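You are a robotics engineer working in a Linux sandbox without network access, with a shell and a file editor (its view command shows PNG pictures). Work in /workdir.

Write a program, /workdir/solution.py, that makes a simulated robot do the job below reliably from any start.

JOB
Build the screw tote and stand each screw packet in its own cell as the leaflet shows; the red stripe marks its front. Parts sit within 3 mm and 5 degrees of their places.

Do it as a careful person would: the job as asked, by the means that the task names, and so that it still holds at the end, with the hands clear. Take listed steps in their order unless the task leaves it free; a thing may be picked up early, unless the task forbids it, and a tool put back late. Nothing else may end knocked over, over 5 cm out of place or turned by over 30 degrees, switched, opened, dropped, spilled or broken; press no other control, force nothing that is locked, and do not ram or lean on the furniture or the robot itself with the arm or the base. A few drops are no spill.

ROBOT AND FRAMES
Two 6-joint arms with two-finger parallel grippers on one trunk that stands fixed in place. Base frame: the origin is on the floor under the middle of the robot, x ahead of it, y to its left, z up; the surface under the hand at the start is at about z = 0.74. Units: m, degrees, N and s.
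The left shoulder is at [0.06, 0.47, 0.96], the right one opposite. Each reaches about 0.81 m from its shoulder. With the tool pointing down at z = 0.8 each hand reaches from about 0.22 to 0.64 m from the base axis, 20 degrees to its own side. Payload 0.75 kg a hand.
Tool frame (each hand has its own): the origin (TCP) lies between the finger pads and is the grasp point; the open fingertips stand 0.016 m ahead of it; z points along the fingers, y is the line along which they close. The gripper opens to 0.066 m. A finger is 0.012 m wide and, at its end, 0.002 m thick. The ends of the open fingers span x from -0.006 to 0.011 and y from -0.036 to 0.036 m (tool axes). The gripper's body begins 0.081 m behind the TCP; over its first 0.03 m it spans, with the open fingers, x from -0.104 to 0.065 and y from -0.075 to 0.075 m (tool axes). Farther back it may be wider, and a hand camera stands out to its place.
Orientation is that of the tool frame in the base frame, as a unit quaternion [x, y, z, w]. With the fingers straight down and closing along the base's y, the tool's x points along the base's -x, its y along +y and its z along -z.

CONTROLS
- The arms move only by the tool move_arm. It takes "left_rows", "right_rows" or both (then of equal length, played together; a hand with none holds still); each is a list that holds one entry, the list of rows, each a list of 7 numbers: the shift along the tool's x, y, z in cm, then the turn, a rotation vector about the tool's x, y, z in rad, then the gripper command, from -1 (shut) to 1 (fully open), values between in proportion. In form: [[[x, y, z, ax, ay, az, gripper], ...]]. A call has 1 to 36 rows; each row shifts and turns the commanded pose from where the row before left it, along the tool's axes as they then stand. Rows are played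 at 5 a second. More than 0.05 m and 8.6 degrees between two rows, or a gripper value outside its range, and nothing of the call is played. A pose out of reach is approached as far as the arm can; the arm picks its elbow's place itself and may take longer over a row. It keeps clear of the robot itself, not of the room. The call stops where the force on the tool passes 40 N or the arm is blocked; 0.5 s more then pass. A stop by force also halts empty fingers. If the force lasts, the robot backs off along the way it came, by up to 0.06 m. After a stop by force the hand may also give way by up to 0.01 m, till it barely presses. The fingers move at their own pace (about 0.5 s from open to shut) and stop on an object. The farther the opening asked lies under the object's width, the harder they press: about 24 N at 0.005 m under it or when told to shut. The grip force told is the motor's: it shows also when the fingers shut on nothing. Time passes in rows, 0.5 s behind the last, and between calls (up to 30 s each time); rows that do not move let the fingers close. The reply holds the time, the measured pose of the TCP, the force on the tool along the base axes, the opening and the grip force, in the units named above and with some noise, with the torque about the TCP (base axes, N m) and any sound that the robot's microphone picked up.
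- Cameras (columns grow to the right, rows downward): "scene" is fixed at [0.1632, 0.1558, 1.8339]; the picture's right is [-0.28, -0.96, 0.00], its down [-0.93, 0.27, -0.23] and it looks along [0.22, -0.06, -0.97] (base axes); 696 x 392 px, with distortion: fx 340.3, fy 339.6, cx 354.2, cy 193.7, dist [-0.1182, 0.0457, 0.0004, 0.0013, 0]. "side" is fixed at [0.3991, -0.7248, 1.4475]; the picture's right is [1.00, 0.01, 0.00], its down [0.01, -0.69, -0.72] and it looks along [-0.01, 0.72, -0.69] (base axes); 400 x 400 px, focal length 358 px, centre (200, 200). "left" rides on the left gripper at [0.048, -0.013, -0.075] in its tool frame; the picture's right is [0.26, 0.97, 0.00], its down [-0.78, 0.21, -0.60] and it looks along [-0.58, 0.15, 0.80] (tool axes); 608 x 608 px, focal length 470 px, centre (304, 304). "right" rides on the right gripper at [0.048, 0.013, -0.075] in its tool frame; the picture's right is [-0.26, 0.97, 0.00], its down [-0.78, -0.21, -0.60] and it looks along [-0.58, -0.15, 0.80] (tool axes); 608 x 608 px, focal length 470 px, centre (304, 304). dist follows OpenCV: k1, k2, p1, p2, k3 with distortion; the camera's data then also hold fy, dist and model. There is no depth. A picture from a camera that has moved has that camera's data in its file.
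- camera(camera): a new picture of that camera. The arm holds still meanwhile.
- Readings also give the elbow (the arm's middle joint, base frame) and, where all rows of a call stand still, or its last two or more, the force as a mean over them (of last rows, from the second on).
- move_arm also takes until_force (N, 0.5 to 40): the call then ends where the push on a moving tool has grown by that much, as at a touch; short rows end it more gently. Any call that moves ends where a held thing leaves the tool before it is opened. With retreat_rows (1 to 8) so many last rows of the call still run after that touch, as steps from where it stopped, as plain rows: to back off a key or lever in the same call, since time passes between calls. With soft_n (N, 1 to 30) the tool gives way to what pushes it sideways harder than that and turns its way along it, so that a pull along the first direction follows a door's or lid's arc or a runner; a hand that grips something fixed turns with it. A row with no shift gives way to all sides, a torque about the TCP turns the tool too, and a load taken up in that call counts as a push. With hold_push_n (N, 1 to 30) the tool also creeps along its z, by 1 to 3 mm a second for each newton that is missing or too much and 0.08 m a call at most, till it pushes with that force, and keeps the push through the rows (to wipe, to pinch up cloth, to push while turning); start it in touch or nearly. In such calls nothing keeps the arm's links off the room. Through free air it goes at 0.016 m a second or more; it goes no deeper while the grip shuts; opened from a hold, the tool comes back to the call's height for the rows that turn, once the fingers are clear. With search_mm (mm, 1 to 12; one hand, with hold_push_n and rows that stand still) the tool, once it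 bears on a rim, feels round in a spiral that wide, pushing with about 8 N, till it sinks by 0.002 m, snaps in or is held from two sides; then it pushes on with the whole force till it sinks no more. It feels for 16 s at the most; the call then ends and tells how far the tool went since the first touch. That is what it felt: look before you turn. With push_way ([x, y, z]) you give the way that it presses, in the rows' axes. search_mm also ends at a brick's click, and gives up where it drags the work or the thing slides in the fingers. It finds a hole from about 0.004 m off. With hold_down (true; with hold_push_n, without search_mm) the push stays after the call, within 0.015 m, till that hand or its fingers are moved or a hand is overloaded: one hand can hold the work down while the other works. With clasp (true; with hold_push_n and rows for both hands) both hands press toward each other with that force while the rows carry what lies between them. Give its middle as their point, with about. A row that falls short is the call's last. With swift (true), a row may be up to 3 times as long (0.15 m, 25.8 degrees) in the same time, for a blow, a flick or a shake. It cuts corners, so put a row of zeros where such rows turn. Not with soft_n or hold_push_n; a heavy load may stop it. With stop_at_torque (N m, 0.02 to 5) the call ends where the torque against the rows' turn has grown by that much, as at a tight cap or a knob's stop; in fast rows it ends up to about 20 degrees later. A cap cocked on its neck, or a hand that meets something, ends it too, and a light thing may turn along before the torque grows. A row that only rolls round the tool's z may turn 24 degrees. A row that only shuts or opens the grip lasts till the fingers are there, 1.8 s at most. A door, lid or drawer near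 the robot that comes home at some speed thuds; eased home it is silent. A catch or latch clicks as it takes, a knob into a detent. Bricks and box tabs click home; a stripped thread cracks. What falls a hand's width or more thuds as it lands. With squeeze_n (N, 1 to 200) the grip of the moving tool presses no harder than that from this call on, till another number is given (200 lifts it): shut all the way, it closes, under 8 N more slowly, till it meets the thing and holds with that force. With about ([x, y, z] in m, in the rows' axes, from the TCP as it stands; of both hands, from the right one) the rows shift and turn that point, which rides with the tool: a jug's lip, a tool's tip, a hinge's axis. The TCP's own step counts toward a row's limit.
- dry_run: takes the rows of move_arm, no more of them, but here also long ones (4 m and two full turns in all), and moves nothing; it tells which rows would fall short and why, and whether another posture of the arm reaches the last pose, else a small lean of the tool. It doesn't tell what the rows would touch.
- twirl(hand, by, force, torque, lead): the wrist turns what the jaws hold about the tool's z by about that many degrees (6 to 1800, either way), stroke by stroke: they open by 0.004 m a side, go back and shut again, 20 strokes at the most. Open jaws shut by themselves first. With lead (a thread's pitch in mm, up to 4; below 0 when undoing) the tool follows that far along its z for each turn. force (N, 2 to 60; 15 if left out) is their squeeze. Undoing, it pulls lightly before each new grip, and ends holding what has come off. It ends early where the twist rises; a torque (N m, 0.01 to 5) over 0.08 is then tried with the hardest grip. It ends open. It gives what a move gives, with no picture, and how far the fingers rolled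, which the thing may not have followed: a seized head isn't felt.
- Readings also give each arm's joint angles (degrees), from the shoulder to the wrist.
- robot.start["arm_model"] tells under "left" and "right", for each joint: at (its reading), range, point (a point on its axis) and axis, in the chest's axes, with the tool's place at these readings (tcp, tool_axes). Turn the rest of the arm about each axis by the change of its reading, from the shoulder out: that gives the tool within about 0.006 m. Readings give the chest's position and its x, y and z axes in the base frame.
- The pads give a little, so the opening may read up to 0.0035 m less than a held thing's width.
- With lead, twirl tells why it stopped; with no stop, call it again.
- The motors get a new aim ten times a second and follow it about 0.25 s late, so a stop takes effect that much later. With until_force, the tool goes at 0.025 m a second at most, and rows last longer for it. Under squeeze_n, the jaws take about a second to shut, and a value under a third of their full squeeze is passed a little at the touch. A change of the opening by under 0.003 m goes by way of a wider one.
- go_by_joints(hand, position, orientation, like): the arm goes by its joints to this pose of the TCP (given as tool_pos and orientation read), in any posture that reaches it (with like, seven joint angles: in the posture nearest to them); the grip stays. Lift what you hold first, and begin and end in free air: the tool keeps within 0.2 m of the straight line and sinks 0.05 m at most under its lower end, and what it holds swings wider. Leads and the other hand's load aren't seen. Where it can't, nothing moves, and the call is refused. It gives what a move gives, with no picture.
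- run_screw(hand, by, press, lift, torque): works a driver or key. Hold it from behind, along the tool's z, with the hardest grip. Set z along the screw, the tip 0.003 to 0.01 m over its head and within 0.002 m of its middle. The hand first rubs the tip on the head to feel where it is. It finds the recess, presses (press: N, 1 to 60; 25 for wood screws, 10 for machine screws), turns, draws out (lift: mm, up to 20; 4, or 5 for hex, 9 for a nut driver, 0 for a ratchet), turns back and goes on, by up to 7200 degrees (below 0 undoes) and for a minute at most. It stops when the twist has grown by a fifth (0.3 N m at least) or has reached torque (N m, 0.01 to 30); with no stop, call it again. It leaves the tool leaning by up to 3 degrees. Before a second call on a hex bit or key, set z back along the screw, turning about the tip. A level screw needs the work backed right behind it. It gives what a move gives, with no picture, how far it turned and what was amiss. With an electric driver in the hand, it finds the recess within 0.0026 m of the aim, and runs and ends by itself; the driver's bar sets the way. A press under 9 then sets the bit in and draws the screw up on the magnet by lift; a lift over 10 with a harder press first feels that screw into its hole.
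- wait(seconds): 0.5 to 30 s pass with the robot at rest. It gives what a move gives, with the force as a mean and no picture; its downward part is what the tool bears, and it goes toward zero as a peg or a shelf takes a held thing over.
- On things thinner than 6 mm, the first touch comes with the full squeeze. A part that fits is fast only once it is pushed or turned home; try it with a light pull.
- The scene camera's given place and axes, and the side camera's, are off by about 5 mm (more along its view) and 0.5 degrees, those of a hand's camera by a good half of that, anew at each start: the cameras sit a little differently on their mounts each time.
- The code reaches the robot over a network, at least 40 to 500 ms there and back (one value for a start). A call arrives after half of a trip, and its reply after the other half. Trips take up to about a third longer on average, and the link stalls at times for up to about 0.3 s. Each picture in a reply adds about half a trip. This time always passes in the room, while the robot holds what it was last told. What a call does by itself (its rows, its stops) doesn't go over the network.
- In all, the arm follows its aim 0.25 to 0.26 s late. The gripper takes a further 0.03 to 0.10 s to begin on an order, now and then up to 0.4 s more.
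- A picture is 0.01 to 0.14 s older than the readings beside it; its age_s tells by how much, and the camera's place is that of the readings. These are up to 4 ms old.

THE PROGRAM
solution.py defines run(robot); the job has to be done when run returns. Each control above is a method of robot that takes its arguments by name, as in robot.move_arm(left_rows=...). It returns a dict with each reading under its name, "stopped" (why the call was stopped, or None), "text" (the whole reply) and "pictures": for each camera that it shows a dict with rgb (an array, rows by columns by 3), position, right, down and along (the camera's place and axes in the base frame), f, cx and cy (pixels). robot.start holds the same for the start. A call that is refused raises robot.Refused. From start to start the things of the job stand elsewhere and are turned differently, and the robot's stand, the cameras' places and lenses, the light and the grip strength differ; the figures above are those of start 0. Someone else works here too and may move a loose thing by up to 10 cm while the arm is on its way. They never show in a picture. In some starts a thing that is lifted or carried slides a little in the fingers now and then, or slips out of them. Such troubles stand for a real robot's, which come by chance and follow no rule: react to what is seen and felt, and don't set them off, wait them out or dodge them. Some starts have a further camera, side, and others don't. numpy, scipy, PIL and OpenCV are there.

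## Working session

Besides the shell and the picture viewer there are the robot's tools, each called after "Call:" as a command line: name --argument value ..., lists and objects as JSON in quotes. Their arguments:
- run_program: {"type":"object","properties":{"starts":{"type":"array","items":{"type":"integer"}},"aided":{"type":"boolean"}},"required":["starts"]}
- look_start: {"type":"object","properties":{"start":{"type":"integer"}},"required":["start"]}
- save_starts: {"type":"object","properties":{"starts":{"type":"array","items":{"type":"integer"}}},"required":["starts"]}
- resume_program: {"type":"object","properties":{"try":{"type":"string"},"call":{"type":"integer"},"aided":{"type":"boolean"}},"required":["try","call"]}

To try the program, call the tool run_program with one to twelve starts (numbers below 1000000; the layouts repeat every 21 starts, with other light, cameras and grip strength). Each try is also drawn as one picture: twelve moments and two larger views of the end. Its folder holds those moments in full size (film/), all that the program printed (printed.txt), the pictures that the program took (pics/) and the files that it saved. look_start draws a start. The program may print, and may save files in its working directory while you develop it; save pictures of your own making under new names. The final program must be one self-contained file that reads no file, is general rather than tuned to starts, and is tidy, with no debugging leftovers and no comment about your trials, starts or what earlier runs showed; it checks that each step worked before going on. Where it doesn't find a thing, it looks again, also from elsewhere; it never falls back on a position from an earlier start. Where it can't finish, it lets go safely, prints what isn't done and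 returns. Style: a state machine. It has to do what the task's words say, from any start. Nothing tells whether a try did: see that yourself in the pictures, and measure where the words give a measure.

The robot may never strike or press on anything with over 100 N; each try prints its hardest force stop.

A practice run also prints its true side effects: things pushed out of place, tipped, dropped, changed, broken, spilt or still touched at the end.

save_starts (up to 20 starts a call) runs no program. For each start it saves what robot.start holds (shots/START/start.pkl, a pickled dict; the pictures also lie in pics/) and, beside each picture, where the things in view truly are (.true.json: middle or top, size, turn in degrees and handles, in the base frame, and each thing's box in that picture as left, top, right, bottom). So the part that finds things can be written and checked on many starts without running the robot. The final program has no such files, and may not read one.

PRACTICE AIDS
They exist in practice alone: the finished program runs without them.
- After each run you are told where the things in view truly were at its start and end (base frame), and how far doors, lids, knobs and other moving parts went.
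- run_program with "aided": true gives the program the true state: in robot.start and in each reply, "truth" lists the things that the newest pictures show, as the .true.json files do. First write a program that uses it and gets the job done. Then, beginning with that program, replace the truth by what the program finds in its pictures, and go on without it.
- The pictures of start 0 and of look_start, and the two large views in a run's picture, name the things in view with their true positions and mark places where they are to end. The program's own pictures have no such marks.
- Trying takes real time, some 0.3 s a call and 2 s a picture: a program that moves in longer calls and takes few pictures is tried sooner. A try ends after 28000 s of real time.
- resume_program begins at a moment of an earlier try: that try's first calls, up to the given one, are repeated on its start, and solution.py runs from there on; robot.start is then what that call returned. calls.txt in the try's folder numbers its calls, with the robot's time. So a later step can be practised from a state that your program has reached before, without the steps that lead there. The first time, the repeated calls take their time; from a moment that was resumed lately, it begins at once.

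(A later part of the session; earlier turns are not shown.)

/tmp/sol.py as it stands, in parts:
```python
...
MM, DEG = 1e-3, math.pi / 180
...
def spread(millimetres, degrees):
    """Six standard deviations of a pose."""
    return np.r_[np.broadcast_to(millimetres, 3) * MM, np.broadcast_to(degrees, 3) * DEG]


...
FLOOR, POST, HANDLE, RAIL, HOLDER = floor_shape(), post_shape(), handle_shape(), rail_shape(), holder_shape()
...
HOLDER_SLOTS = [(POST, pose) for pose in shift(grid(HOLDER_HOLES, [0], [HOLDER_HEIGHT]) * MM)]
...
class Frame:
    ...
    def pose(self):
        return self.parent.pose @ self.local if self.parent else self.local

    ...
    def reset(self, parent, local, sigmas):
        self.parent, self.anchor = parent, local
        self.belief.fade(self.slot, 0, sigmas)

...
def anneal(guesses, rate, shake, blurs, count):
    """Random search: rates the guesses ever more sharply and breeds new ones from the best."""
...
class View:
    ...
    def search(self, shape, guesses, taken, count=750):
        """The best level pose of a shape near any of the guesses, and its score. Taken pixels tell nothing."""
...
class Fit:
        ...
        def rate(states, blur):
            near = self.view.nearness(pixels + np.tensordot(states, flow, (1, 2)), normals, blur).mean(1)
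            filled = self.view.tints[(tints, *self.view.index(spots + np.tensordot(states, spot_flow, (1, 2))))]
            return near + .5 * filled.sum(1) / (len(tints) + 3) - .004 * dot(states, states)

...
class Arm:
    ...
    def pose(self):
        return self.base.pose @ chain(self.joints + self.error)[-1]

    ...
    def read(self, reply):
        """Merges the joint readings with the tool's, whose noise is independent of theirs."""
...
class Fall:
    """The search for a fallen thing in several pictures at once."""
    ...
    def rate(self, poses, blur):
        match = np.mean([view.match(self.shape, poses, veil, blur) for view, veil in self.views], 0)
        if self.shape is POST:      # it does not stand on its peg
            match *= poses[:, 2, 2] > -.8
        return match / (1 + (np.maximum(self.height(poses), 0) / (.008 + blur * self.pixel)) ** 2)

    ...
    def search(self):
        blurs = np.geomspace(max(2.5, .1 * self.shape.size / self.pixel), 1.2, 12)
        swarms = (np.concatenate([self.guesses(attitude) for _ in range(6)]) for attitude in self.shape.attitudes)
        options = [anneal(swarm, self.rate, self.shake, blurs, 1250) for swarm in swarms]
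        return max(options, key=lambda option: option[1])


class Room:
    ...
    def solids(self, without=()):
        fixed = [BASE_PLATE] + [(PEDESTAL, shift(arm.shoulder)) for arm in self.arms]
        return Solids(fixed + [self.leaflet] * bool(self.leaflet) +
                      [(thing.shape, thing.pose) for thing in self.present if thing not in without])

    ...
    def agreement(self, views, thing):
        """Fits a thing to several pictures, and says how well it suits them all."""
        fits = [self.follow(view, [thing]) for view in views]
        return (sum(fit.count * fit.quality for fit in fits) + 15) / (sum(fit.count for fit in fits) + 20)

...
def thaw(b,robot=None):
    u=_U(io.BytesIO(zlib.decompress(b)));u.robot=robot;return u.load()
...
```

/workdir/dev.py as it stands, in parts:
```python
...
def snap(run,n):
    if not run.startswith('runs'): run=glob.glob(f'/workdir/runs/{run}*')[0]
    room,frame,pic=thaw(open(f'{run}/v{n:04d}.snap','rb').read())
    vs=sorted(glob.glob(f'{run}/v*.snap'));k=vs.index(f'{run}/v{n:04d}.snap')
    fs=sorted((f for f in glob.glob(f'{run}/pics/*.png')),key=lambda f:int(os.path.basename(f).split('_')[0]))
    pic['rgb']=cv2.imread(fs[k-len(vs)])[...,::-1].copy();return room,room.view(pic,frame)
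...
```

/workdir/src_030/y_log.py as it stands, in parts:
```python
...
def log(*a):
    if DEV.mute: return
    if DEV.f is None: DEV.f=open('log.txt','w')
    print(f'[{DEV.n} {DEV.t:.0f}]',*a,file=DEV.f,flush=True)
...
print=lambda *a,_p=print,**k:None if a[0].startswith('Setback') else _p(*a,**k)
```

View /workdir/v/m.png

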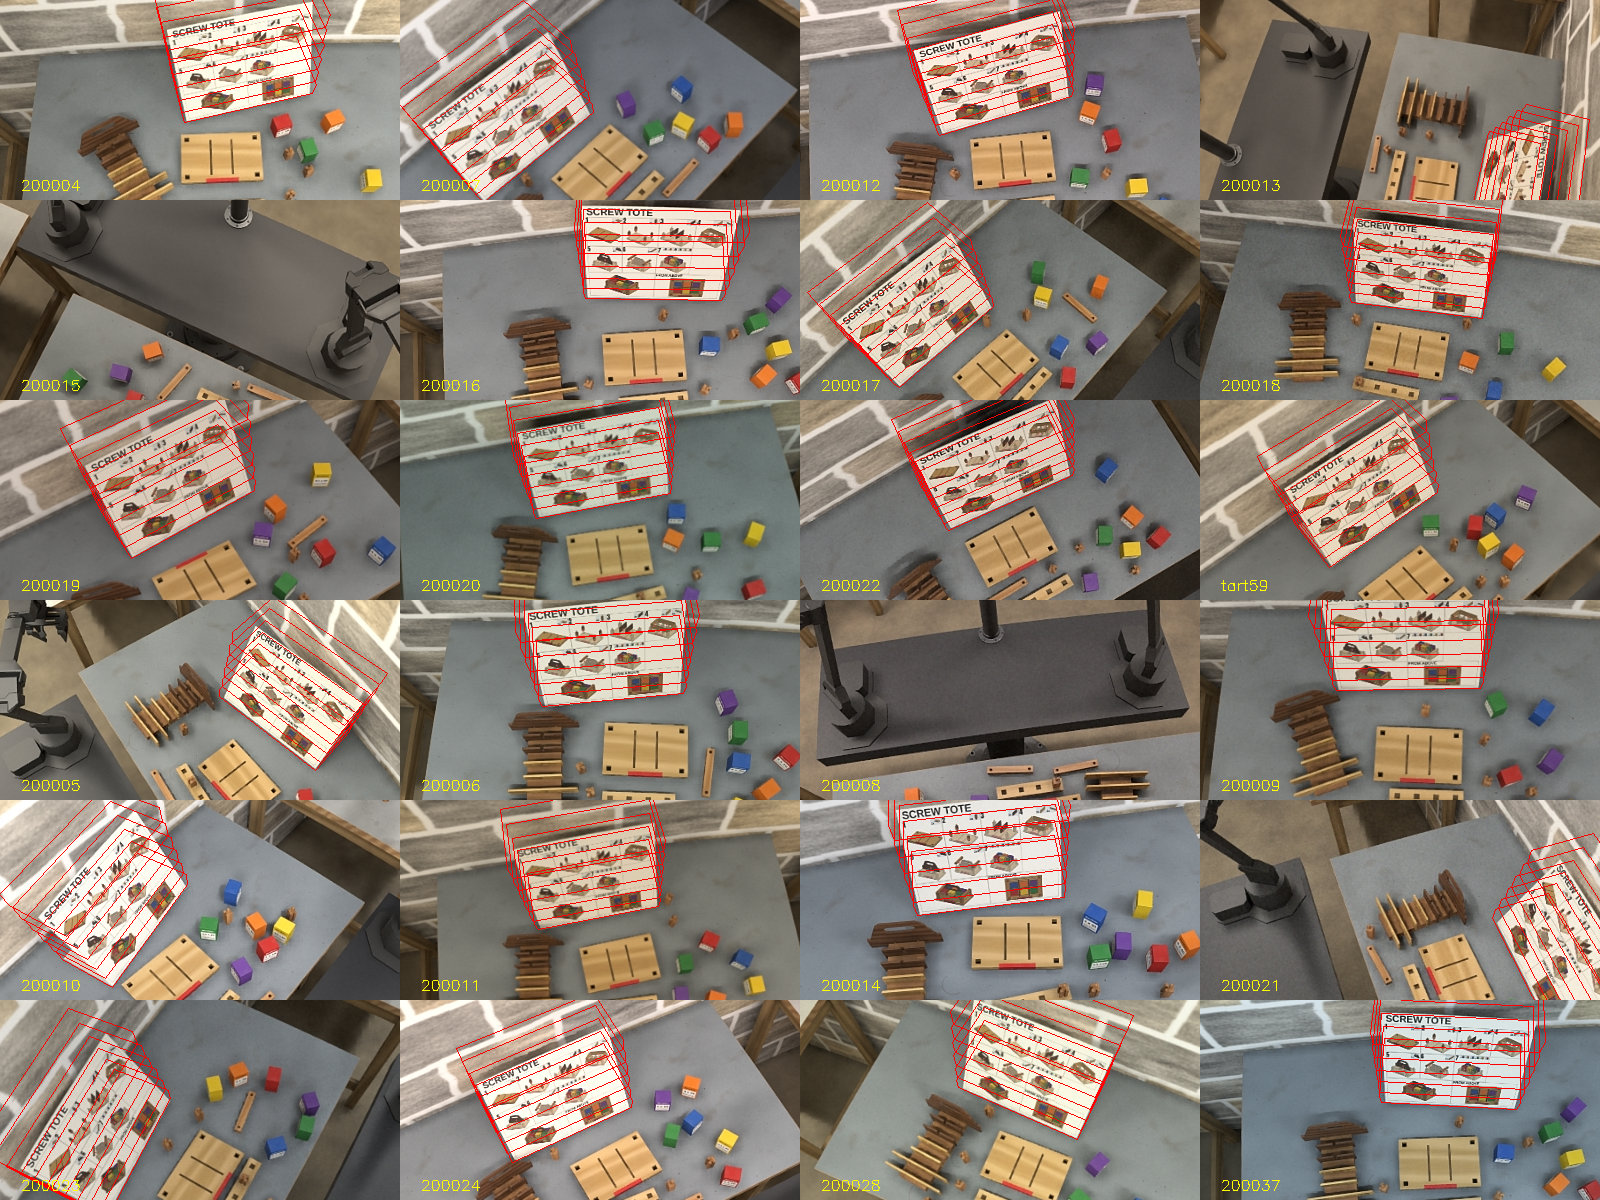

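```bash
cd /workdir && cat src/d_vision.py
```

```text
# ---------------------------------------------------------------------------------------------
# Pictures
# ---------------------------------------------------------------------------------------------

DIRECTIONS = 8


def sample(image, pixels, how=cv2.INTER_LINEAR):
    flat = pixels.reshape(len(pixels), -1, 2).astype(np.float32)
    values = cv2.remap(image, flat, None, how, borderMode=cv2.BORDER_REPLICATE)
    return values.reshape(pixels.shape[:-1] + image.shape[2:])


def some(count, most):
    return np.unique(np.linspace(0, count - 1, min(count, most)).astype(int))


def anneal(guesses, rate, shake, blurs, count):
    """Random search: rates the guesses ever more sharply and breeds new ones from the best."""
    for blur in blurs[:-1]:
        best = guesses[np.argsort(-rate(guesses, blur))[:count // 25]]
        guesses = np.concatenate([best, shake(np.repeat(best, 24, 0), blur)])
    scores = rate(guesses, blurs[-1])
    return guesses[scores.argmax()], scores.max()


class View:
    """One picture with its camera, its tints and its edges."""

    def __init__(self, picture, frame):
        self.frame = frame
        self.focal = np.array([picture['f'], picture.get('fy', picture['f'])])
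        self.centre = np.array([picture['cx'], picture['cy']]) - .5
        self.distortion = picture.get('dist')
        self.raw = cv2.GaussianBlur(np.asarray(picture['rgb'], np.float32), (0, 0), .7)
        self.limit = np.array(self.raw.shape[1::-1]) - 1
        self.covered = np.pad(np.zeros(self.limit[::-1] - 5, np.uint8), 3, constant_values=1)

    def cover(self, points, margin, mask=None):
        """Marks the outline of these points as hidden."""
        local = carry(inverse(self.frame.pose), points)
        if local[:, 2].max() > .01:
            local[:, 2] = np.maximum(local[:, 2], .004)
            hull = cv2.convexHull(self.project(local).round().astype(np.int32))
            mask = self.covered if mask is None else mask
            cv2.fillConvexPoly(mask, hull, 1)
            cv2.polylines(mask, [hull], True, 1, max(1, 2 * margin))

    def cover_balls(self, centres, radii):
        local = carry(inverse(self.frame.pose), centres)
        for point, radius in zip(local, radii):
            if point[2] > .4 * norm(point):
                size = self.focal[0] * radius * norm(point) / point[2] ** 2
                cv2.circle(self.covered, self.project(point).round().astype(int), int(size) + 2, 1, -1)

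    def balance(self, table_points):
        """Scales the colours so that the table, which shows at these points, gets its usual grey."""
        pixels = self.pixels(table_points)
        pixels = pixels[self.shows(pixels)]
        colours = sample(self.raw, pixels) if len(pixels) > 30 else self.raw[::8, ::8].reshape(-1, 3)
        grey = colours[np.ptp(colours, axis=1) <= .3 * colours.max(1)]
        table = np.median(grey, 0) if len(grey) > 10 else np.array([120, 128, 131])
        self.image = (self.raw * [.47, .5, .515] / np.maximum(table, 10)).astype(np.float32)
        hue, self.saturation, self.value = cv2.split(cv2.cvtColor(self.image, cv2.COLOR_RGB2HSV))
        self.hue = (hue + 30) % 360 - 30
        self.tints = np.array([(self.hue > low) & (self.hue < high) & (self.saturation > least) & (self.value > .07)
                               for low, high, least in TINTS.values()])

    def tint(self, name):
        return self.tints[list(TINTS).index(name)]

    def edge_distance(self):
        """For each direction, how far each pixel is from an edge that runs that way."""
        image = np.sqrt(self.image)
        along_x, along_y = cv2.Sobel(image, -1, 1, 0), cv2.Sobel(image, -1, 0, 1)
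        strongest = (along_x ** 2 + along_y ** 2).argmax(2)[..., None]
        along_x, along_y = (np.take_along_axis(g, strongest, 2)[..., 0] * 1000 for g in (along_x, along_y))
        least = max(45, 3.2 * np.median(np.hypot(along_x, along_y)[::4, ::4]))
        edges = cv2.Canny(along_x.astype(np.int16), along_y.astype(np.int16), least, 1.8 * least, L2gradient=True) > 0
        direction = np.arctan2(along_y[edges], along_x[edges]) * DIRECTIONS / math.pi
        fields = []
        for i in range(DIRECTIONS):
            blank = np.ones(edges.shape, np.uint8)
            blank[edges] = np.abs((direction - i + DIRECTIONS / 2) % DIRECTIONS - DIRECTIONS / 2) > .9
            fields.append(cv2.distanceTransform(blank, cv2.DIST_L2, 3))
        return np.minimum(fields, 1000)

    def project(self, local):
        flat = local[..., :2] / np.maximum(local[..., 2:], 1e-3)
        if self.distortion is not None:
            k1, k2, p1, p2, k3 = self.distortion
            flat = np.clip(flat, -2, 2)
            square = dot(flat, flat)[..., None]
            skew = 2 * (flat @ [p2, p1])[..., None]
            flat = flat * (1 + square * (k1 + square * (k2 + square * k3)) + skew) + square * [p2, p1]
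        return flat * self.focal + self.centre

    def pixels(self, points):
        return self.project(carry(inverse(self.frame.pose), points))

    def ground(self, pixels, height):
        """Where the rays through these pixels meet a level."""
        matrix = np.array([[self.focal[0], 0, self.centre[0]], [0, self.focal[1], self.centre[1]], [0, 0, 1]])
        distortion = None if self.distortion is None else np.array(self.distortion, float)
        flat = cv2.undistortPoints(np.array(pixels, float).reshape(-1, 1, 2), matrix, distortion)[:, 0]
        pose = self.frame.pose
        rays = rotate(pose, np.c_[flat, np.ones(len(flat))])
        return pose[:3, 3] + rays * ((height - pose[2, 3]) / np.minimum(rays[:, 2], -1e-3))[:, None]

    def index(self, pixels):
        whole = np.clip(pixels + .5, 0, self.limit).astype(np.intp)
        return whole[..., 1], whole[..., 0]

    def shows(self, pixels):
        return self.covered[self.index(pixels)] == 0

    def nearness(self, pixels, normals, blur):
        """One on an edge that runs across the normal, falling to zero away from it."""
        direction = np.round(np.arctan2(normals[..., 1], normals[..., 0]) * DIRECTIONS / math.pi).astype(int)
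        return 1 / (1 + (self.edge_distance[(direction % DIRECTIONS, *self.index(pixels))] / blur) ** 2)

    def outline(self, shape, poses, chosen=slice(None)):
        """A shape's edge points in the camera's axes, their normals in the picture, whether they
        face the camera, and on which side the shape lies (zero where it is on both)."""
        local = inverse(self.frame.pose) @ poses
        edges, radius = shape.edges[chosen], shape.radius[chosen]
        points, tangents = carry(local, edges[:, 0]), rotate(local, edges[:, 1])
        sight = unit(inverse(local)[..., None, :3, 3] - edges[:, 0])
        across = unit(np.cross(tangents, points))
        first, second = dot(sight, edges[:, 2]), dot(sight, edges[:, 3])
        most, least = np.maximum(first, second), np.minimum(first, second)
        distinct = least * 6 * MM * self.focal[0] > np.minimum(2.5 * points[..., 2], 1.2)
        faces = (most > .05) & ((least < 0) | distinct) | (radius != 0)
        faces &= (np.abs(dot(sight, edges[:, 1])) < .96) & (points[..., 2] > .02)
        side = np.sign(dot(across, rotate(local, edges[:, 2] + edges[:, 3]))) * (least < 0) + np.sign(radius)
        return points + radius[:, None] * across, unit(across[..., :2]), faces, side

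    def visible(self, shape, pose, solids):
        """The numbers of the edge points that nothing hides."""
        points, _, faces, _ = self.outline(shape, pose)
        chosen = np.flatnonzero(faces & self.shows(self.project(points)))
        camera = self.frame.pose
        return chosen[~solids.hide(camera[:3, 3], carry(camera, points[chosen]))]

    def painted(self, thing, others):
        """The share of a thing that should show, and the share of that which has its tint."""
        points = carry(thing.pose, thing.shape.paint)
        pixels = self.pixels(points)
        shown = self.shows(pixels) & ~others.hide(self.frame.pose[:3, 3], points)
        right = self.tints[(thing.shape.paint_tint, *self.index(pixels))]
        return shown.mean(), right[shown].sum() / max(shown.sum(), 1)

    def groove(self, pose, solids):
        """Above zero if a groove shows on the +x face of a post at this pose, below zero if none does."""
        eye = self.frame.pose[:3, 3]
        sight = unit(carry(inverse(pose), eye) - [.011, 0, .03])
        total = 0
        for rims, along, weight in ((grid([11], (-3.5, 3.5), range(5, 42, 4)), Z, 2.5 * sight[0] - .3),
                                    (grid((7.7, 8.6, 9.5), (-3.5, 3.5), [POST_TOP]), X, min(sight[2] - .4, .5))):
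            points = carry(pose, rims * MM)
            pixels = self.pixels(points)
            normals = unit(self.pixels(points + rotate(pose, along) * MM) - pixels)[:, ::-1] * [1, -1]
            distance, found = self.trace(pixels, normals, 2, .035)
            shown = self.shows(pixels) & ~solids.hide(eye, points)
            total += np.clip(weight, 0, 1) * np.mean(shown * ((found & (np.abs(distance) < 1.2)) - .35))
        return 2 * total

    def trace(self, pixels, normals, reach, least=.017):
        """How far along each normal the nearest clear edge lies, and whether there is one."""
        steps = np.arange(-reach - 1, reach + 1.1, .5)
        line = pixels[:, None] + steps[:, None] * normals[:, None]
        sideways = (normals[:, ::-1] * [1, -1])[:, None]
        profile = sum(sample(self.image, line + k * sideways, cv2.INTER_CUBIC) for k in (-1.2, 0, 1.2)) / 3
        slope = norm(profile[:, 2:] - profile[:, :-2], axis=2)
        before, here, after = slope[:, :-2], slope[:, 1:-1], slope[:, 2:]
        contrast = here / (norm(profile[:, 2:-2], axis=2) + .25)
        peak = (here >= before) & (here >= after) & (contrast > least)
        merit = peak * np.sqrt(np.minimum(contrast, .12)) * np.exp(-(steps[2:-2] / reach) ** 2)
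        best = np.arange(len(pixels)), merit.argmax(1)
        bend = np.minimum(before[best] - 2 * here[best] + after[best], -1e-9)
        return steps[2:-2][best[1]] + np.clip(.25 * (before[best] - after[best]) / bend, -.25, .25), peak[best]

    def veil(self, solids):
        """The depth at which each pixel meets the solids or the table."""
        camera, size = self.frame.pose, (self.limit + 1) // 4
        points = self.ground(grid(range(size[1]), range(size[0]))[:, ::-1] * 4 + 1.5, TABLE_Z - .005)
        depth = carry(inverse(camera), points)[:, 2] * solids.free_share(camera[:3, 3], points)
        depth = cv2.erode(depth.reshape(size[::-1]), np.ones((3, 3)))
        return np.where(self.covered, -np.inf, cv2.resize(depth, self.limit + 1, interpolation=cv2.INTER_NEAREST))

    def fill(self, shape, poses, veil):
        """How well the tints suit a shape at each of the poses. What lies behind the veil tells nothing."""
        dabs = some(len(shape.paint), 70)
        points = carry(inverse(self.frame.pose) @ poses, shape.paint[dabs])
        at = self.index(self.project(points))
        return np.where(points[..., 2] > veil[at], .35, self.tints[(shape.paint_tint[dabs], *at)]).mean(1)

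    def match(self, shape, poses, veil, blur):
        """How well the edges and the tints suit a shape at each of the poses."""
        points, normals, faces, side = self.outline(shape, poses, some(len(shape.edges), 170))
        pixels, weight = self.project(points), faces * (.5 + .5 * np.abs(side))
        near = np.where(points[..., 2] > veil[self.index(pixels)], .3, self.nearness(pixels, normals, blur))
        return dot(near, weight) / (weight.sum(1) + 1e-9) * self.fill(shape, poses, veil)

    def search(self, shape, guesses, taken, count=750):
        """The best level pose of a shape near any of the guesses, and its score. Taken pixels tell nothing."""
        pixel = np.median(norm(guesses[:, :3, 3] - self.frame.pose[:3, 3], axis=1)) / self.focal[0]
        veil = np.where(self.covered | taken, -np.inf, np.inf)
        return anneal(guesses, lambda poses, blur: self.match(shape, poses, veil, blur),
                      lambda poses, blur: shape.shaken(poses, blur * pixel * np.array([1, 1, 0, 0, 0, 1])),
                      np.geomspace(max(2.5, .14 * shape.size / pixel), 1.2, 5), count)


class Fit:
    """Fits the edges of some things to one picture, within what the belief allows."""

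    def __init__(self, view, things, scenery):
        self.view, self.things, self.belief = view, things, view.frame.belief
        self.scenery = [thing for thing in scenery if thing not in things]
        self.start = self.belief.mean.copy()
        jacobian = np.vstack([thing.relative_jacobian(view.frame) for thing in things])
        values, vectors = np.linalg.eigh(jacobian @ self.belief.cov @ jacobian.T)
        sigmas = np.sqrt(np.maximum(values, 1e-12))
        self.root = (vectors * sigmas).reshape(len(things), 6, -1)
        self.gain = self.belief.cov @ jacobian.T @ vectors / sigmas
        self.state = np.zeros(len(values))      # in standard deviations
        self.cov = np.eye(len(values))
        self.count, self.quality = 0, 0.0
        try:
            if self.select() and self.capture():
                self.refine()
        finally:
            self.belief.mean = self.start.copy()

    def move_to(self, state):
        self.state = state
        self.belief.mean = self.start + self.gain @ state

    def select(self):
        solids = Solids.of(self.scenery + self.things)
        self.chosen = [self.view.visible(thing.shape, thing.pose, solids) for thing in self.things]
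        self.count = sum(map(len, self.chosen))
        return self.count >= 10

    def flow(self, thing, root, points):
        """The pixels of points in the camera's axes, and how they move with the state."""
        local = inverse(self.view.frame.pose) @ thing.pose
        axes = local[:3, :3].T[:, None]
        moves = np.concatenate([axes + 0 * points, np.cross(axes, points - local[:3, 3])])
        pixels = self.view.project(points)
        return pixels, np.moveaxis(self.view.project(points + 1e-5 * moves) - pixels, 0, -1) / 1e-5 @ root

    def edges(self):
        rows = []
        for number, (thing, root, chosen) in enumerate(zip(self.things, self.root, self.chosen)):
            points, normals, _, side = self.view.outline(thing.shape, thing.pose, chosen)
            segment = thing.shape.segment[chosen]
            rows.append((*self.flow(thing, root, points), normals, side, np.bincount(segment)[segment],
                         points[:, 2], np.full(len(chosen), number)))
        return map(np.concatenate, zip(*rows))

    def dabs(self):
        rows, camera, solids = [], self.view.frame.pose, Solids.of(self.scenery)
        for thing, root in zip(self.things, self.root):
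            points = carry(thing.pose, thing.shape.paint)
            shown = self.view.shows(self.view.pixels(points)) & ~solids.hide(camera[:3, 3], points)
            rows.append((*self.flow(thing, root, carry(inverse(camera), points[shown])), thing.shape.paint_tint[shown]))
        return map(np.concatenate, zip(*rows))

    def capture(self):
        """Searches for the rough fit, where the doubt spans more than a few pixels."""
        pixels, flow, normals = (a[some(len(a), 130)] for a in itertools.islice(self.edges(), 3))
        _, spans, ways = np.linalg.svd(np.einsum('ni,nik->nk', normals, flow) / math.sqrt(len(flow)), False)
        if spans[0] < 1.3:
            return True
        spans, ways = spans[:8], ways[:8]
        spots, spot_flow, tints = (a[some(len(a), 60)] for a in self.dabs())
        flow, spot_flow = flow @ ways.T, spot_flow @ ways.T

        def rate(states, blur):
            near = self.view.nearness(pixels + np.tensordot(states, flow, (1, 2)), normals, blur).mean(1)
            filled = self.view.tints[(tints, *self.view.index(spots + np.tensordot(states, spot_flow, (1, 2))))]
            return near + .5 * filled.sum(1) / (len(tints) + 3) - .004 * dot(states, states)

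        def shake(states, blur):
            return states + RANDOM.normal(size=states.shape) * np.minimum(.5 * blur / (spans + 1e-9), .5)

        first = max(2.0, min(spans[0] / 3, 12))
        guesses = RANDOM.normal(size=(3000 if spans[0] > 5 else 750, len(spans))) * np.minimum(spans / first, 1.2)
        guesses[0] = 0
        best, _ = anneal(guesses, rate, shake, np.geomspace(first, 1.5, 3 + int(2.5 * math.log(first))), 750)
        self.move_to(best @ ways)
        return self.select()

    def refine(self):
        for reach in (3.5, 2.5, 2, 2):
            pixels, flow, normals, side, peers, depth, owner = self.edges()
            distance, found = self.view.trace(pixels, normals, reach)
            swell = .25 * side[:, None] * (owner[:, None] == np.arange(len(self.things)))
            slopes = np.c_[np.einsum('ni,nik->nk', normals, flow), swell]
            state = np.r_[self.state, np.zeros(len(self.things))]
            wanted = distance + slopes @ state
            trust = found / (.4 ** 2 + peers * (.2 ** 2 + (.06 * MM * self.view.focal[0] / depth) ** 2))
            for scale in (reach / 2, reach / 3, reach / 4):
                weight = trust / (1 + ((wanted - slopes @ state) / scale) ** 2)
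                cov = np.linalg.inv(np.eye(len(state)) + slopes.T * weight @ slopes)
                state = cov @ (slopes.T @ (weight * wanted))
            self.move_to(state[:len(self.state)])
        self.cov = cov[:len(self.state), :len(self.state)]
        good = found & (np.abs(wanted - slopes @ state) < np.maximum(.8, .25 * MM * self.view.focal[0] / depth))
        self.quality = good.mean()

    @property
    def merit(self):
        return self.quality - .003 * self.state @ self.state

    def accept(self):
        self.belief.mean = self.start + self.gain @ self.state
        self.belief.cov -= self.gain @ (np.eye(len(self.cov)) - self.cov) @ self.gain.T
        self.belief.cov = (self.belief.cov + self.belief.cov.T) / 2
```

```bash
cd /workdir && cat > t_lowq.py <<'E'
import glob,re,collections
for f in sorted(glob.glob('runs/02[79]_*/log.txt')+glob.glob('runs/030_*/log.txt')):
    st='';out=[]
    for l in open(f):
        if ' STATE ' in l: st=l.split('STATE ')[1].split(' real')[0]
        m=re.search(r'fit@(\d+) (.*) n(\d+) q([\d.]+)',l)
        if m and st.startswith(('pick','set_down')) and m[2] not in st and int(m[3])>25 and float(m[4])<.5: out.append(f'{m[1]}:{st[:9]}/{m[2][:6]} n{m[3]} q{m[4]}')
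    if out: print(f[5:20],out[:8])
E
python3 t_lowq.py; cat src/g_plan.py
```

```text
027_start100026 ['339:pick long/rack n151 q0.46']
027_start100027 ['582:pick hand/rack n59 q0.34']
027_start100029 ['505:pick hand/rack n29 q0.45']
029_start200017 ['517:pick hand/rack n90 q0.23']
030_start200005 ['166:pick hold/floor n73 q0.21', '264:pick post/rack n148 q0.34', '524:pick shor/rack n29 q0.17']
030_start200006 ['427:pick long/rack n105 q0.35', '499:pick shor/rack n26 q0.00']
030_start200010 ['435:pick shor/rack n61 q0.23']
030_start200014 ['266:pick rail/holder n118 q0.10']
# ---------------------------------------------------------------------------------------------
# Planning: grasps, places to set things down, paths and views
# ---------------------------------------------------------------------------------------------

PINCH = FINGERTIP - 3 * MM * Z
STAND_OFF, NIP = .05, 4.3 * MM
DOWN = about(1, math.pi)
TOOL_ATTITUDES = np.array([about(2, way) @ about(1, -lean) @ about(2, roll - way) @ DOWN
                           for lean in np.arange(0, 76, 15) * DEG for roll in np.arange(0, 360, 22.5) * DEG
                           for way in np.arange(0, 360 if lean else 1, 30) * DEG])
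Grasps = collections.namedtuple('Grasps', 'poses widths costs')
# One hand's part in moving a thing. It ends at the target, or else the other hand takes over with the onward one.
Carry = collections.namedtuple('Carry', 'arm grasp width target final cant onward', defaults=(IDENTITY, None))
# Jaws that meet a thing a little askew reach farther.
CANTS = [(shift(PINCH) @ about(0, angle * DEG) @ shift(-PINCH), abs(angle) / 4)
         for angle in (0, -5, 5, -10, 10, -15, 15, -22, 22)]
ROUGH_HAND = np.array([*[(x, side * y, z, radius) for side in (-1, 1) for x, y, z, radius in
                         ((3, 3, 8, 8), (0, 13, -30, 20), (0, 62, -82, 24))],
                       (45, 0, -90, 35), (-80, 0, -117, 34), (0, 0, -115, 48), (0, 0, -190, 50)]) * MM
ARMS_APART = .034


@functools.cache
def grasps(shape):
    """All tool poses, in the shape's axes, that pinch it."""
    poses, widths, costs = [], [], []
    own = Solids([(shape, IDENTITY)])
    for (point, closing, width, cost, face), side in itertools.product(shape.pinches, (-1, 1)):
        square = shift(point)
        ahead = X if closing[2] else -Z
        square[:3, :3] = np.array([np.cross(side * closing, ahead), side * closing, ahead]).T
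        tools = square @ about(1, np.arange(0, 360, 15) * DEG) @ shift(-PINCH)
        balls = hand_balls(round(width + 2 * MM, 4))
        middles = carry(tools, balls[:, :3])
        if face is None:
            usable = ((own.distance(middles) - balls[:, 3]).min(1) > 0) | (shape is FLOOR)
        else:
            usable = tools[:, :3, 2] @ face < -.7
            tools = shift(np.outer((balls[:, 3] - (middles - point) @ face).max(1) - NIP, face)) @ tools
        for tool in tools[usable]:
            poses.append(tool)
            widths.append(width)
            costs.append(cost)
    return Grasps(np.array(poses), np.array(widths), np.array(costs))


@functools.cache
def clashes(shape):
    """For each two grasps, what speaks against both hands having them at once."""
    hold = grasps(shape)
    spans = np.sign(ROUGH_HAND[:, 1:2]) * (ROUGH_HAND[:, 2:3] > -.06) * Y * hold.widths[:, None, None] / 2
    middles = np.einsum('nij,nkj->kni', hold.poses[:, :3, :3], ROUGH_HAND[:, :3] + spans) + hold.poses[:, :3, 3]
    gaps = np.inf
    for (a, radius_a), (b, radius_b) in itertools.product(zip(middles, ROUGH_HAND[:, 3]), repeat=2):
        gaps = np.minimum(gaps, cdist(a, b) - radius_a - radius_b)
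    return np.where(gaps > ARMS_APART + .006, 10 * shortfall(gaps, .07), np.inf)


def shortfall(have, want):
    return np.maximum(1 - have / want, 0) ** 2


def opening(shape, width):
    """How wide the fingers come up to a thing."""
    return min(width + (4.5 if shape is FLOOR else 11) * MM, OPEN)


def release(shape, width):
    """How wide the fingers leave a thing that sits in the tote."""
    return width + (3.6 if shape.loose else 7) * MM


class Planner:
    def __init__(self, room):
        self.room = room
        self.whim = 0.0     # chance that is added to all costs, so that a retry goes another way
        self.misses = collections.Counter()     # how often each arm has failed to enter a seat

    @property
    def distrust(self):
        return np.array([.5 * self.misses[arm] for arm in self.room.arms])

    @staticmethod
    def gap(arm, joints, width, solids):
        """How near the arm comes to the solids or the table, for each set of joint angles."""
        middles, radii = arm.balls(joints, width)
        gaps = np.minimum(solids.distance(middles, .11), middles[..., 2] - TABLE_Z)
        if (middles[..., 2] - radii)[middles[..., 0] - radii < .21].min(initial=1) < .88:
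            gaps = np.minimum(gaps, Solids([BASE_PLATE]).distance(arm.balls(joints, width, True)[0], .125) - .012)
        return (gaps - radii).min(-1)

    @staticmethod
    def apart(arm, joints, postures=None):
        """How near the arm comes to the other one, where it is or in these postures."""
        other, gaps = arm.other, []
        postures = np.array([other.joints, *other.claims]) if postures is None else postures
        for told in (False, True):
            mine, my_radii = arm.balls(joints, max(arm.grip, arm.width), told)
            theirs, their_radii = other.balls(postures, other.width, told)
            theirs, their_radii = np.concatenate(theirs), np.tile(their_radii, len(theirs))
            squares = dot(mine, mine)[..., None] + dot(theirs, theirs) - 2 * mine @ theirs.T
            gaps.append((np.sqrt(np.abs(squares)) - my_radii[:, None] - their_radii).min((-1, -2)))
        return np.min(gaps, 0)

    def clearance(self, arm, path, solids):
        gaps = np.minimum(self.gap(arm, path, max(arm.grip, arm.width), solids), self.apart(arm, path) - .025)
        if arm.held:
            shape = arm.held.shape
            points = carry(arm.tool_at(path) @ arm.held.local, np.vstack([shape.corners, shape.edges[::3, 0]]))
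            gaps = np.minimum(gaps, np.minimum(solids.distance(points), points[..., 2] - TABLE_Z).min(-1))
        return gaps

    @staticmethod
    def paced(arm, corners):
        """Joint angles, one set a row, that lead through the corners and ease in and out."""
        fine = np.concatenate([np.linspace(a, b, 12) for a, b in itertools.pairwise(corners)])
        poses = arm.tool_at(fine)
        steps = offset(poses[:-1], poses[1:])
        lengths = np.maximum(norm(steps[:, :3], axis=1) / .04, norm(steps[:, 3:], axis=1) / .13)
        rows = np.r_[0, np.cumsum(lengths + 1e-9)]
        count = int(rows[-1]) + 3
        pace = np.minimum(np.minimum(np.arange(count), np.arange(count)[::-1]) + 1, 3)
        return np.array([np.interp(np.cumsum(pace) / pace.sum() * rows[-1], rows, column) for column in fine.T]).T

    def route(self, arm, goal):
        """A free path to these joint angles, or None."""
        solids = self.room.solids([arm.held])
        ends = np.array([arm.joints, goal])
        tools, end_gaps = arm.tool_at(ends), self.clearance(arm, ends, solids)
        margin = .018 + min(2 * arm.tool.doubt()[:3].max(), .02)

        def via(pose):
            return np.clip(arm.solve(pose), LOWEST, HIGHEST)

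        def detours():
            for a, b in sorted(itertools.product((0, .03, .06, .1, .15, .2), repeat=2), key=sum):
                yield [via(raised(tool, lift)) for tool, lift in zip(tools, (a, b)) if lift]
            for back, lift in itertools.product((.08, .15, .25), (.02, .08)):
                yield [via(shift(back * unit((arm.shoulder - tool[:3, 3]) * [1, 1, 0]) + lift * Z) @ tool)
                       for tool in tools]
            for _ in range(80):
                first, last = (via(shift(RANDOM.uniform((-.07, -.07, .02), (.05, .07, .2))) @ tool) for tool in tools)
                yield [first, np.clip((first + last) / 2 + RANDOM.normal(0, .3, 6), LOWEST, HIGHEST), last]

        for detour in detours():
            path = self.paced(arm, [ends[0], *detour, goal])
            dense = np.concatenate([path, (path[1:] + path[:-1]) / 2])
            away = norm(arm.tool_at(dense)[:, None, :3, 3] - tools[:, :3, 3], axis=2)
            if (self.clearance(arm, dense, solids) > np.minimum((end_gaps + .15 * away).min(1) - 3 * MM, margin)).all():
                return path
        return None

    def viewpoint(self, arm, points, distance, dislike, solids):
        """Joint angles from which the arm's camera sees the points, and their cost. Dislike rates a line of sight."""
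        target = points.mean(0)
        ray = unit(rotate(arm.camera.local, np.array([0, -.2, 1])))
        poses, costs = [], []
        for stretch in (1, 1.2, 1.45, 1.8, 2.3):
            pose = shift(target) @ TOOL_ATTITUDES @ shift(-arm.camera.local[:3, 3] - ray * distance * stretch)
            poses.append(pose)
            costs.append(2 * (stretch - 1) + .5 * (1 + pose[:, 2, 2]) + dislike(rotate(pose, ray), pose))
        poses, costs = np.concatenate(poses), np.concatenate(costs)
        joints = arm.solve(poses)
        costs += self.whim * RANDOM.random(len(costs))
        costs = np.where(arm.leeway(joints) > 2 * DEG, costs + .15 * np.abs(joints - arm.joints).max(1), np.inf)
        obstacles, margin = self.room.solids(), .02 + min(3 * arm.tool.doubt()[:3].max(), .04)
        middles, radii = arm.other.balls(arm.other.joints, arm.other.width)
        best, least = None, np.inf
        for batch in np.array_split(np.argsort(costs), 80):
            batch = batch[costs[batch] < least]
            if not len(batch):
                break
            free = (self.apart(arm, joints[batch]) > .05) & (self.gap(arm, joints[batch], OPEN, obstacles) > margin)
            for i in batch[free]:
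                eye = (poses[i] @ arm.camera.local)[:3, 3]
                rays = points - eye
                nearest = eye + np.clip((middles - eye) @ rays.T / dot(rays, rays), 0, 1)[..., None] * rays
                hidden = (norm(nearest - middles[:, None], axis=2) < radii[:, None]).any(0)
                cost = costs[i] + 4 * np.mean(hidden | (solids or obstacles).hide(eye, points))
                if cost < least:
                    best, least = joints[i], cost
        return best, least

    def ease(self, shape, poses, cant=IDENTITY):
        """For each pose, the cost of each arm's grasps as far as the joints go: [pose, arm and grasp]."""
        hold = grasps(shape)._replace(poses=grasps(shape).poses @ cant)
        lean = np.arccos(np.clip(-poses[:, 2, :3] @ hold.poses[:, :3, 2].T, -1, 1))
        out = np.full((len(poses), 2, len(hold.poses)), np.inf)
        for side, arm in enumerate(self.room.arms):
            wrists = carry(poses, hold.poses[:, :3, 3] - HAND * hold.poses[:, :3, 2])
            which = np.nonzero((lean < 77 * DEG) & (norm(wrists - arm.shoulder, axis=2) < .615))
            joints = arm.solve(poses[which[0]] @ hold.poses[which[1]])
            leeway = arm.leeway(joints)
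            cost = hold.costs[which[1]] + shortfall(leeway, 12 * DEG)
            cost += (lean[which] / (38 * DEG)) ** 2 + (lean[which] / (54 * DEG)) ** 6
            out[which[0], side, which[1]] = np.where(leeway > DEG, cost, np.inf)
        return (out + self.whim * RANDOM.random(out.shape[1:])).reshape(len(poses), -1)

    def crowding(self, shape, pose, costs, solids, spread_to, rise=.025, cant=IDENTITY):
        """Adds to one pose's grasp costs what stands in the hand's way."""
        hold, costs, brush = grasps(shape), costs.reshape(2, -1).copy(), -.002 * (spread_to is release)
        for (side, arm), width in itertools.product(enumerate(self.room.arms), np.unique(hold.widths)):
            wide = spread_to(shape, width)
            for step, lift, fingers, least in ((0, 0, wide, brush), (0, rise, width, .001), (.02, 0, wide, .001),
                                               (STAND_OFF, 0, width + .015, .004)):
                which = np.flatnonzero(np.isfinite(costs[side]) & (hold.widths == width))
                if len(which):
                    tools = raised(pose, lift) @ hold.poses[which] @ cant @ shift(-step * Z)
                    joints = arm.solve(arm.eased(tools) if shape.loose and spread_to is release else tools)
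                    gap = np.where(arm.leeway(joints) > -DEG, self.gap(arm, joints, fingers, solids), -1)
                    squeeze = shortfall(gap, .008) + 1500 * np.maximum(-gap, 0)
                    costs[side, which] += np.where(gap > least, squeeze, np.inf)
                    costs[side, which] += 2 * bool(lift) * shortfall((joints - LOWEST)[:, 2], 22 * DEG)
        return costs.ravel()

    def remoteness(self, spots):
        """How far the spots lie beyond the reach of a hand that points down."""
        return np.maximum(np.min([norm(spots - arm.shoulder, axis=1) for arm in self.room.arms], 0) - .58, 0)

    def takes(self, thing, solids):
        """The cost of each grasp of a thing where it stands, the cant that goes with it, and its cost without one."""
        costs = []
        for cant, toll in CANTS[:7 if thing.shape in BOARDS else None]:
            ease, = self.ease(thing.shape, thing.pose[None], cant)
            costs.append(self.crowding(thing.shape, thing.pose, ease, solids, opening, cant=cant) + toll)
            if costs[0].min() < .5:
                break
        return np.min(costs, 0), [CANTS[i][0] for i in np.argmin(costs, 0)], costs[0]

    def places(self, thing, attitudes, reserved, prefer, count):
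        """Free poses on the table, on so many spots, and what speaks against each."""
        cell, shape = .01, thing.shape
        xs, ys = (np.arange(*span, cell) for span in WORK_AREA.T)
        cells = grid(xs, ys, [TABLE_Z + .015])
        free = np.minimum(self.room.solids([thing]).distance(cells), self.room.inside_table(cells) + .01)
        free = np.minimum(free, Solids(reserved).distance(cells) - .02).reshape(len(xs), len(ys)).astype(np.float32)
        spots = cells[free.ravel() > .035][::3]
        if not len(spots):
            raise Trouble('there is no free spot on the table')
        turns = (about(2, np.arange(0, 360, 30) * DEG)[:, None] @ np.array(attitudes)).reshape(-1, 4, 4)
        outline = rotate(turns, shape.edges[some(len(shape.edges), 40), 0] - shape.middle)
        outline = np.concatenate([outline, rotate(turns, shape.corners - shape.middle)], 1)
        gaps = sample(free, (((spots[:, None, None] + outline)[..., :2] - WORK_AREA[0]) / cell)[..., ::-1]).min(2)
        costs = np.where(gaps > .025, prefer(spots)[:, None] + 2 * np.maximum(1 - gaps / .055, 0), np.inf)
        chosen = []
        for i in np.argsort(costs.min(1)):
            if len(chosen) < count and norm(spots[chosen] - spots[i], axis=1).min(initial=1) > .055:
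                chosen.append(i)
        spot, way = np.nonzero(np.isfinite(costs[chosen]))
        return shape.resting(turns[way], spots[chosen][spot]), costs[chosen][spot, way]

    def carry(self, thing, goals, goal_costs=0, rise=None, reserved=(), direct=False):
        """The first move of the cheapest way to bring a thing to one of the goals, which are seats
        in the tote if they are entered from a rise. Unless direct, it may lead to a place for a new grasp."""
        shape, solids = thing.shape, self.room.solids([thing])
        poses = np.concatenate([[thing.pose], goals])
        costs, tolls = self.ease(shape, poses), np.r_[np.inf, np.broadcast_to(goal_costs, len(goals))]
        costs[0], cants, square = self.takes(thing, solids)
        checked, staged, strict = {0}, False, rise is not None and shape not in BOARDS
        while True:
            ends = slice(1, 1 + len(goals))
            steps = costs[ends] + tolls[ends, None]
            if rise is not None:
                steps += .5 * costs[ends] + self.distrust.repeat(len(square) // 2)
            layers = [(steps.min(0), steps.argmin(0) + 1, None)]
            for _ in range(2 * staged):
                onward = costs + layers[-1][0]
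                steps = costs + (tolls + onward.min(1))[:, None]
                steps[:ends.stop] = np.inf
                layers.append((steps.min(0), steps.argmin(0), onward.argmin(1)))
            totals = np.array([costs[0] + layer[0] for layer in layers])
            if strict:     # only a thin thing rights itself between canted jaws
                totals[0] = square + layers[0][0]
            depth, first = np.unravel_index(totals.argmin(), totals.shape)
            if totals.min() > 5 and not (staged or direct):
                attitudes = [level(goals[0]), level(thing.pose)]
                upright = attitudes[0][2, :3] @ attitudes[1][2, :3]
                attitudes = attitudes[:1 + (upright < .9)] + shape.attitudes[1:2] * int(upright < -.9 and shape.loose)
                more, toll = self.places(thing, attitudes, reserved, lambda spots: (
                    2 * norm(spots - goals[:, :3, 3].mean(0), axis=1) + 2 * self.remoteness(spots)), 36)
                poses, tolls, staged = np.concatenate([poses, more]), np.r_[tolls, toll + 3.5], True
                costs = np.concatenate([costs, self.ease(shape, more)])
                continue
            if not np.isfinite(totals.min()):
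                hemmed_in = thing.parent is None and costs[0].min() > 3
                raise (Ungraspable if hemmed_in else Trouble)(f'no way is found to move the {thing.name}')
            stops, grasp = [0], first
            for _, where, next_grasp in layers[depth::-1]:
                stops.append(where[grasp])
                grasp = None if next_grasp is None else next_grasp[stops[-1]]
            if checked.issuperset(stops):
                hold = grasps(shape)
                side, index = divmod(first, len(hold.poses))
                cant = cants[first] if depth or not strict else IDENTITY
                arm, stop = self.room.arms[side], stops[1]
                move = Carry(arm, hold.poses[index], hold.widths[index], poses[stop], depth == 0, cant)
                if shape in BOARDS or np.allclose(cant, IDENTITY):
                    return move
                ease = np.where(np.arange(len(square)) == first, self.ease(shape, move.target[None], cant)[0], np.inf)
                if self.crowding(shape, move.target, ease, solids, opening, cant=cant)[first] < costs[stop, first] + 1:
                    return move._replace(grasp=move.grasp @ cant, cant=IDENTITY)
                costs[stop, first] = np.inf
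            for i in set(stops) - checked:
                seat = rise is not None and ends.start <= i < ends.stop
                costs[i] = self.crowding(shape, poses[i], costs[i], solids, *((release, rise) if seat else (opening,)))
                checked.add(i)

    def relay(self, thing, goals, rise):
        """The first move of the cheapest way to seat a thing by passing it from hand to hand, once or twice."""
        shape, solids, hold = thing.shape, self.room.solids([thing]), grasps(thing.shape)
        take = self.crowding(shape, thing.pose, self.ease(shape, thing.pose[None])[0], solids, opening).reshape(2, -1)
        ends = np.array([self.crowding(shape, goal, ease, solids, release, rise).reshape(2, -1)
                         for goal, ease in zip(goals, self.ease(shape, goals))])
        layers = [1.5 * ends.min(0) + self.distrust[:, None]]
        for _ in range(2):
            onward = [(clashes(shape) + costs).min(1) for costs in layers[-1][::-1]]
            layers.append(onward + hold.costs + 3 + self.whim * RANDOM.random(take.shape))
        totals = take - hold.costs + layers[1:]
        if not np.isfinite(totals.min()):
            raise Trouble(f'no way is found to pass the {thing.name} on')

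        def move(depth, side, index):
            own = self.room.arms[side], hold.poses[index], hold.widths[index]
            if depth == 0:
                return Carry(*own, goals[ends[:, side, index].argmin()], True)
            taken = (clashes(shape)[index] + layers[depth - 1][1 - side]).argmin()
            return Carry(*own, thing.pose, False, onward=move(depth - 1, 1 - side, taken))

        passes, *first = np.unravel_index(totals.argmin(), totals.shape)
        return move(passes + 1, *first)

    def meeting(self, move):
        """Joint angles at which the other arm best offers what it holds to the hand that makes this move."""
        taker, giver = move.arm, move.arm.other
        solids, steps = self.room.solids([giver.held]), shift([0 * Z, -STAND_OFF * Z])[:, None]
        tools = (shift(grid((.3, .4, .5), (-.1, 0, .1), (.86, .93, 1.0)))[:, None] @ TOOL_ATTITUDES).reshape(-1, 4, 4)
        across = tools @ giver.held.local @ move.grasp
        offers, takes = giver.solve(tools @ steps), taker.solve(across @ steps)
        leeway = np.minimum(giver.leeway(offers), taker.leeway(takes)).min(0)
        leans = (1 + tools[:, 2, 2]) ** 2 + (1 + across[:, 2, 2]) ** 2
        costs = 4 * shortfall(leeway, 30 * DEG) + 10 * tools[:, 2, 3] + leans
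        costs = np.where(leeway > 4 * DEG, costs + self.whim * RANDOM.random(len(costs)), np.inf)
        best, least = None, np.inf
        for i in np.argsort(costs)[:400]:
            if costs[i] >= least:
                break
            near, ready = self.apart(taker, takes[:, i], offers[:, i])
            cost = costs[i] + 10 * shortfall(near, .055)
            if (near > ARMS_APART and ready > .05 and cost < least and
                    self.clearance(giver, offers[:, i], solids).min() > .02 and
                    self.gap(taker, takes[:, i], OPEN, solids).min() > .02):
                best, least = offers[0, i], cost
        if best is None:
            raise Trouble(f'the hands find no place to pass the {giver.held.name} on')
        return best

    def aside(self, move):
        """A move that sets the held thing down on a free spot, as it now lies in the fingers."""
        arm, thing = move.arm, move.arm.held
        attitudes = [level(move.target), level(thing.pose)]
        poses, costs = self.places(thing, attitudes, (), lambda spots: (
            3 * np.abs(norm(spots - arm.shoulder, axis=1) - .5)), 30)
        tools = poses @ inverse(thing.local)
        joints = arm.solve(np.array([tools, raised(tools, .025), tools @ shift(-STAND_OFF * Z)]))
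        able = (arm.leeway(joints).min(0) > 0) & (self.gap(arm, joints[0], OPEN, self.room.solids([thing])) > 0)
        if not able.any():
            raise Trouble(f'there is no place to set the {thing.name} down')
        costs += 3 * tools[:, 2, 2] + self.whim * RANDOM.random(len(costs))
        return move._replace(target=poses[np.where(able, costs, np.inf).argmin()], final=False, onward=None)


def level(pose):
    """The turn that keeps the same face of a thing up, laid square to the room."""
    up = np.round(pose[2, :3] / np.abs(pose[2, :3]).max() * .5001)
    out = IDENTITY.copy()
    out[:3, :3] = [np.roll(up, 1), np.cross(up, np.roll(up, 1)), up]
    return out
```

```bash
cd /workdir && cat ed.py && ls t_*.py | tr '\n' ' ' && ls runs/0{2[4-9],30}*/l*.snap | wc -l && cat > t_loc3.py <<'E'
from dev import *
def load(f):
    run=os.path.dirname(f);room,th,ns,cov=thaw(open(f,'rb').read());views=[]
    for n,c,st in zip(ns,cov,room.stands):
        _,v=snap(run,n);v.frame=st;v.covered=c;views.append(v)
    return room,th,views
if __name__=='__main__':
  for f in sorted(glob.glob('runs/030_start200014/l*.snap'))[:7]:
    room,th,views=load(f);fall=Fall(views,th,room.solids([th]))
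    poses=np.array([room.holder.pose@l@fc for _,l in HOLDER_SLOTS for fc in POST.facings])
    r=fall.rate(poses,1.2);i=r.argmax();print(f[-10:],th.name,r[i//4*4:][:4],end=' ')
    p,s=anneal(poses,fall.rate,fall.shake,(2,1.5,1.2,1.2),250);print(round(s,2),p[:3,3]/MM,p[2,:3],end=' ')
    th.reset(None,p,spread(1,1.5));th.facing[:]=0;print(round(room.agreement(views,th),2),th.middle/MM,th.pose[2,:3],th.facing)
E
export OMP_NUM_THREADS=1 OPENBLAS_NUM_THREADS=1; python3 t_loc3.py
```

```text
def sub(f,*pairs):
    p=[g for g in __import__('glob').glob(f'/workdir/src/{f}_*.py')][0];s=open(p).read()
    for a,b in zip(pairs[::2],pairs[1::2]):
        if isinstance(a,tuple):
            assert s.count(a[0])==1,(s.count(a[0]),a[0]);i=s.index(a[0]);j=s.index(a[1],i+1) if a[1] else len(s);s=s[:i]+b+s[j:]
        else:
            assert s.count(a)==1,(s.count(a),a);s=s.replace(a,b)
    open(p,'w').write(s)
t_dims.py t_dry.py t_fall.py t_leaf.py t_lowq.py t_scene.py t_stock.py t_track.py 117
l0085.snap post [0.19 0.25 0.28 0.22] 0.41 [406.38  27.92 759.83] [0.01 0.01 1.  ] 0.91 [406.65  27.87 785.06] [ 0. -0.  1.] [0. 0. 0. 0.]
l0103.snap post [0.31 0.39 0.47 0.38] 0.5 [408.36  29.58 760.54] [-0.02 -0.    1.  ] 0.97 [408.26  30.08 785.18] [-0. -0.  1.] [0. 0. 0. 0.]
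l0118.snap post [0.3  0.36 0.4  0.35] 0.48 [408.27  29.94 760.83] [ 0.02 -0.    1.  ] 0.91 [408.34  29.47 785.25] [0.02 0.01 1.  ] [0. 0. 0. 0.]
l0164.snap post [0.07 0.07 0.07 0.07] 0.11 [402.78 139.49 753.59] [-0.   -0.04  1.  ] 0.75 [403.64 139.18 778.38] [-0.   -0.04  1.  ] [0. 0. 0. 0.]
l0176.snap post [0.36 0.44 0.44 0.35] 0.47 [408.66  32.48 761.15] [0.01 0.04 1.  ] 0.82 [408.34  30.66 785.41] [0. 0. 1.] [0. 0. 0. 0.]
l0191.snap post [0.37 0.45 0.52 0.46] 0.52 [408.11  30.31 759.87] [-0. -0.  1.] 0.96 [408.08  30.3  785.19] [-0. -0.  1.] [0. 0. 0. 0.]
l0375.snap post [0.35 0.37 0.4  0.38] 0.5 [ 624.58 -479.23  761.25] [-0.  0.  1.] 0.94 [ 624.15 -479.39  785.84] [-0.  0.  1.] [0. 0. 0. 0.]
```

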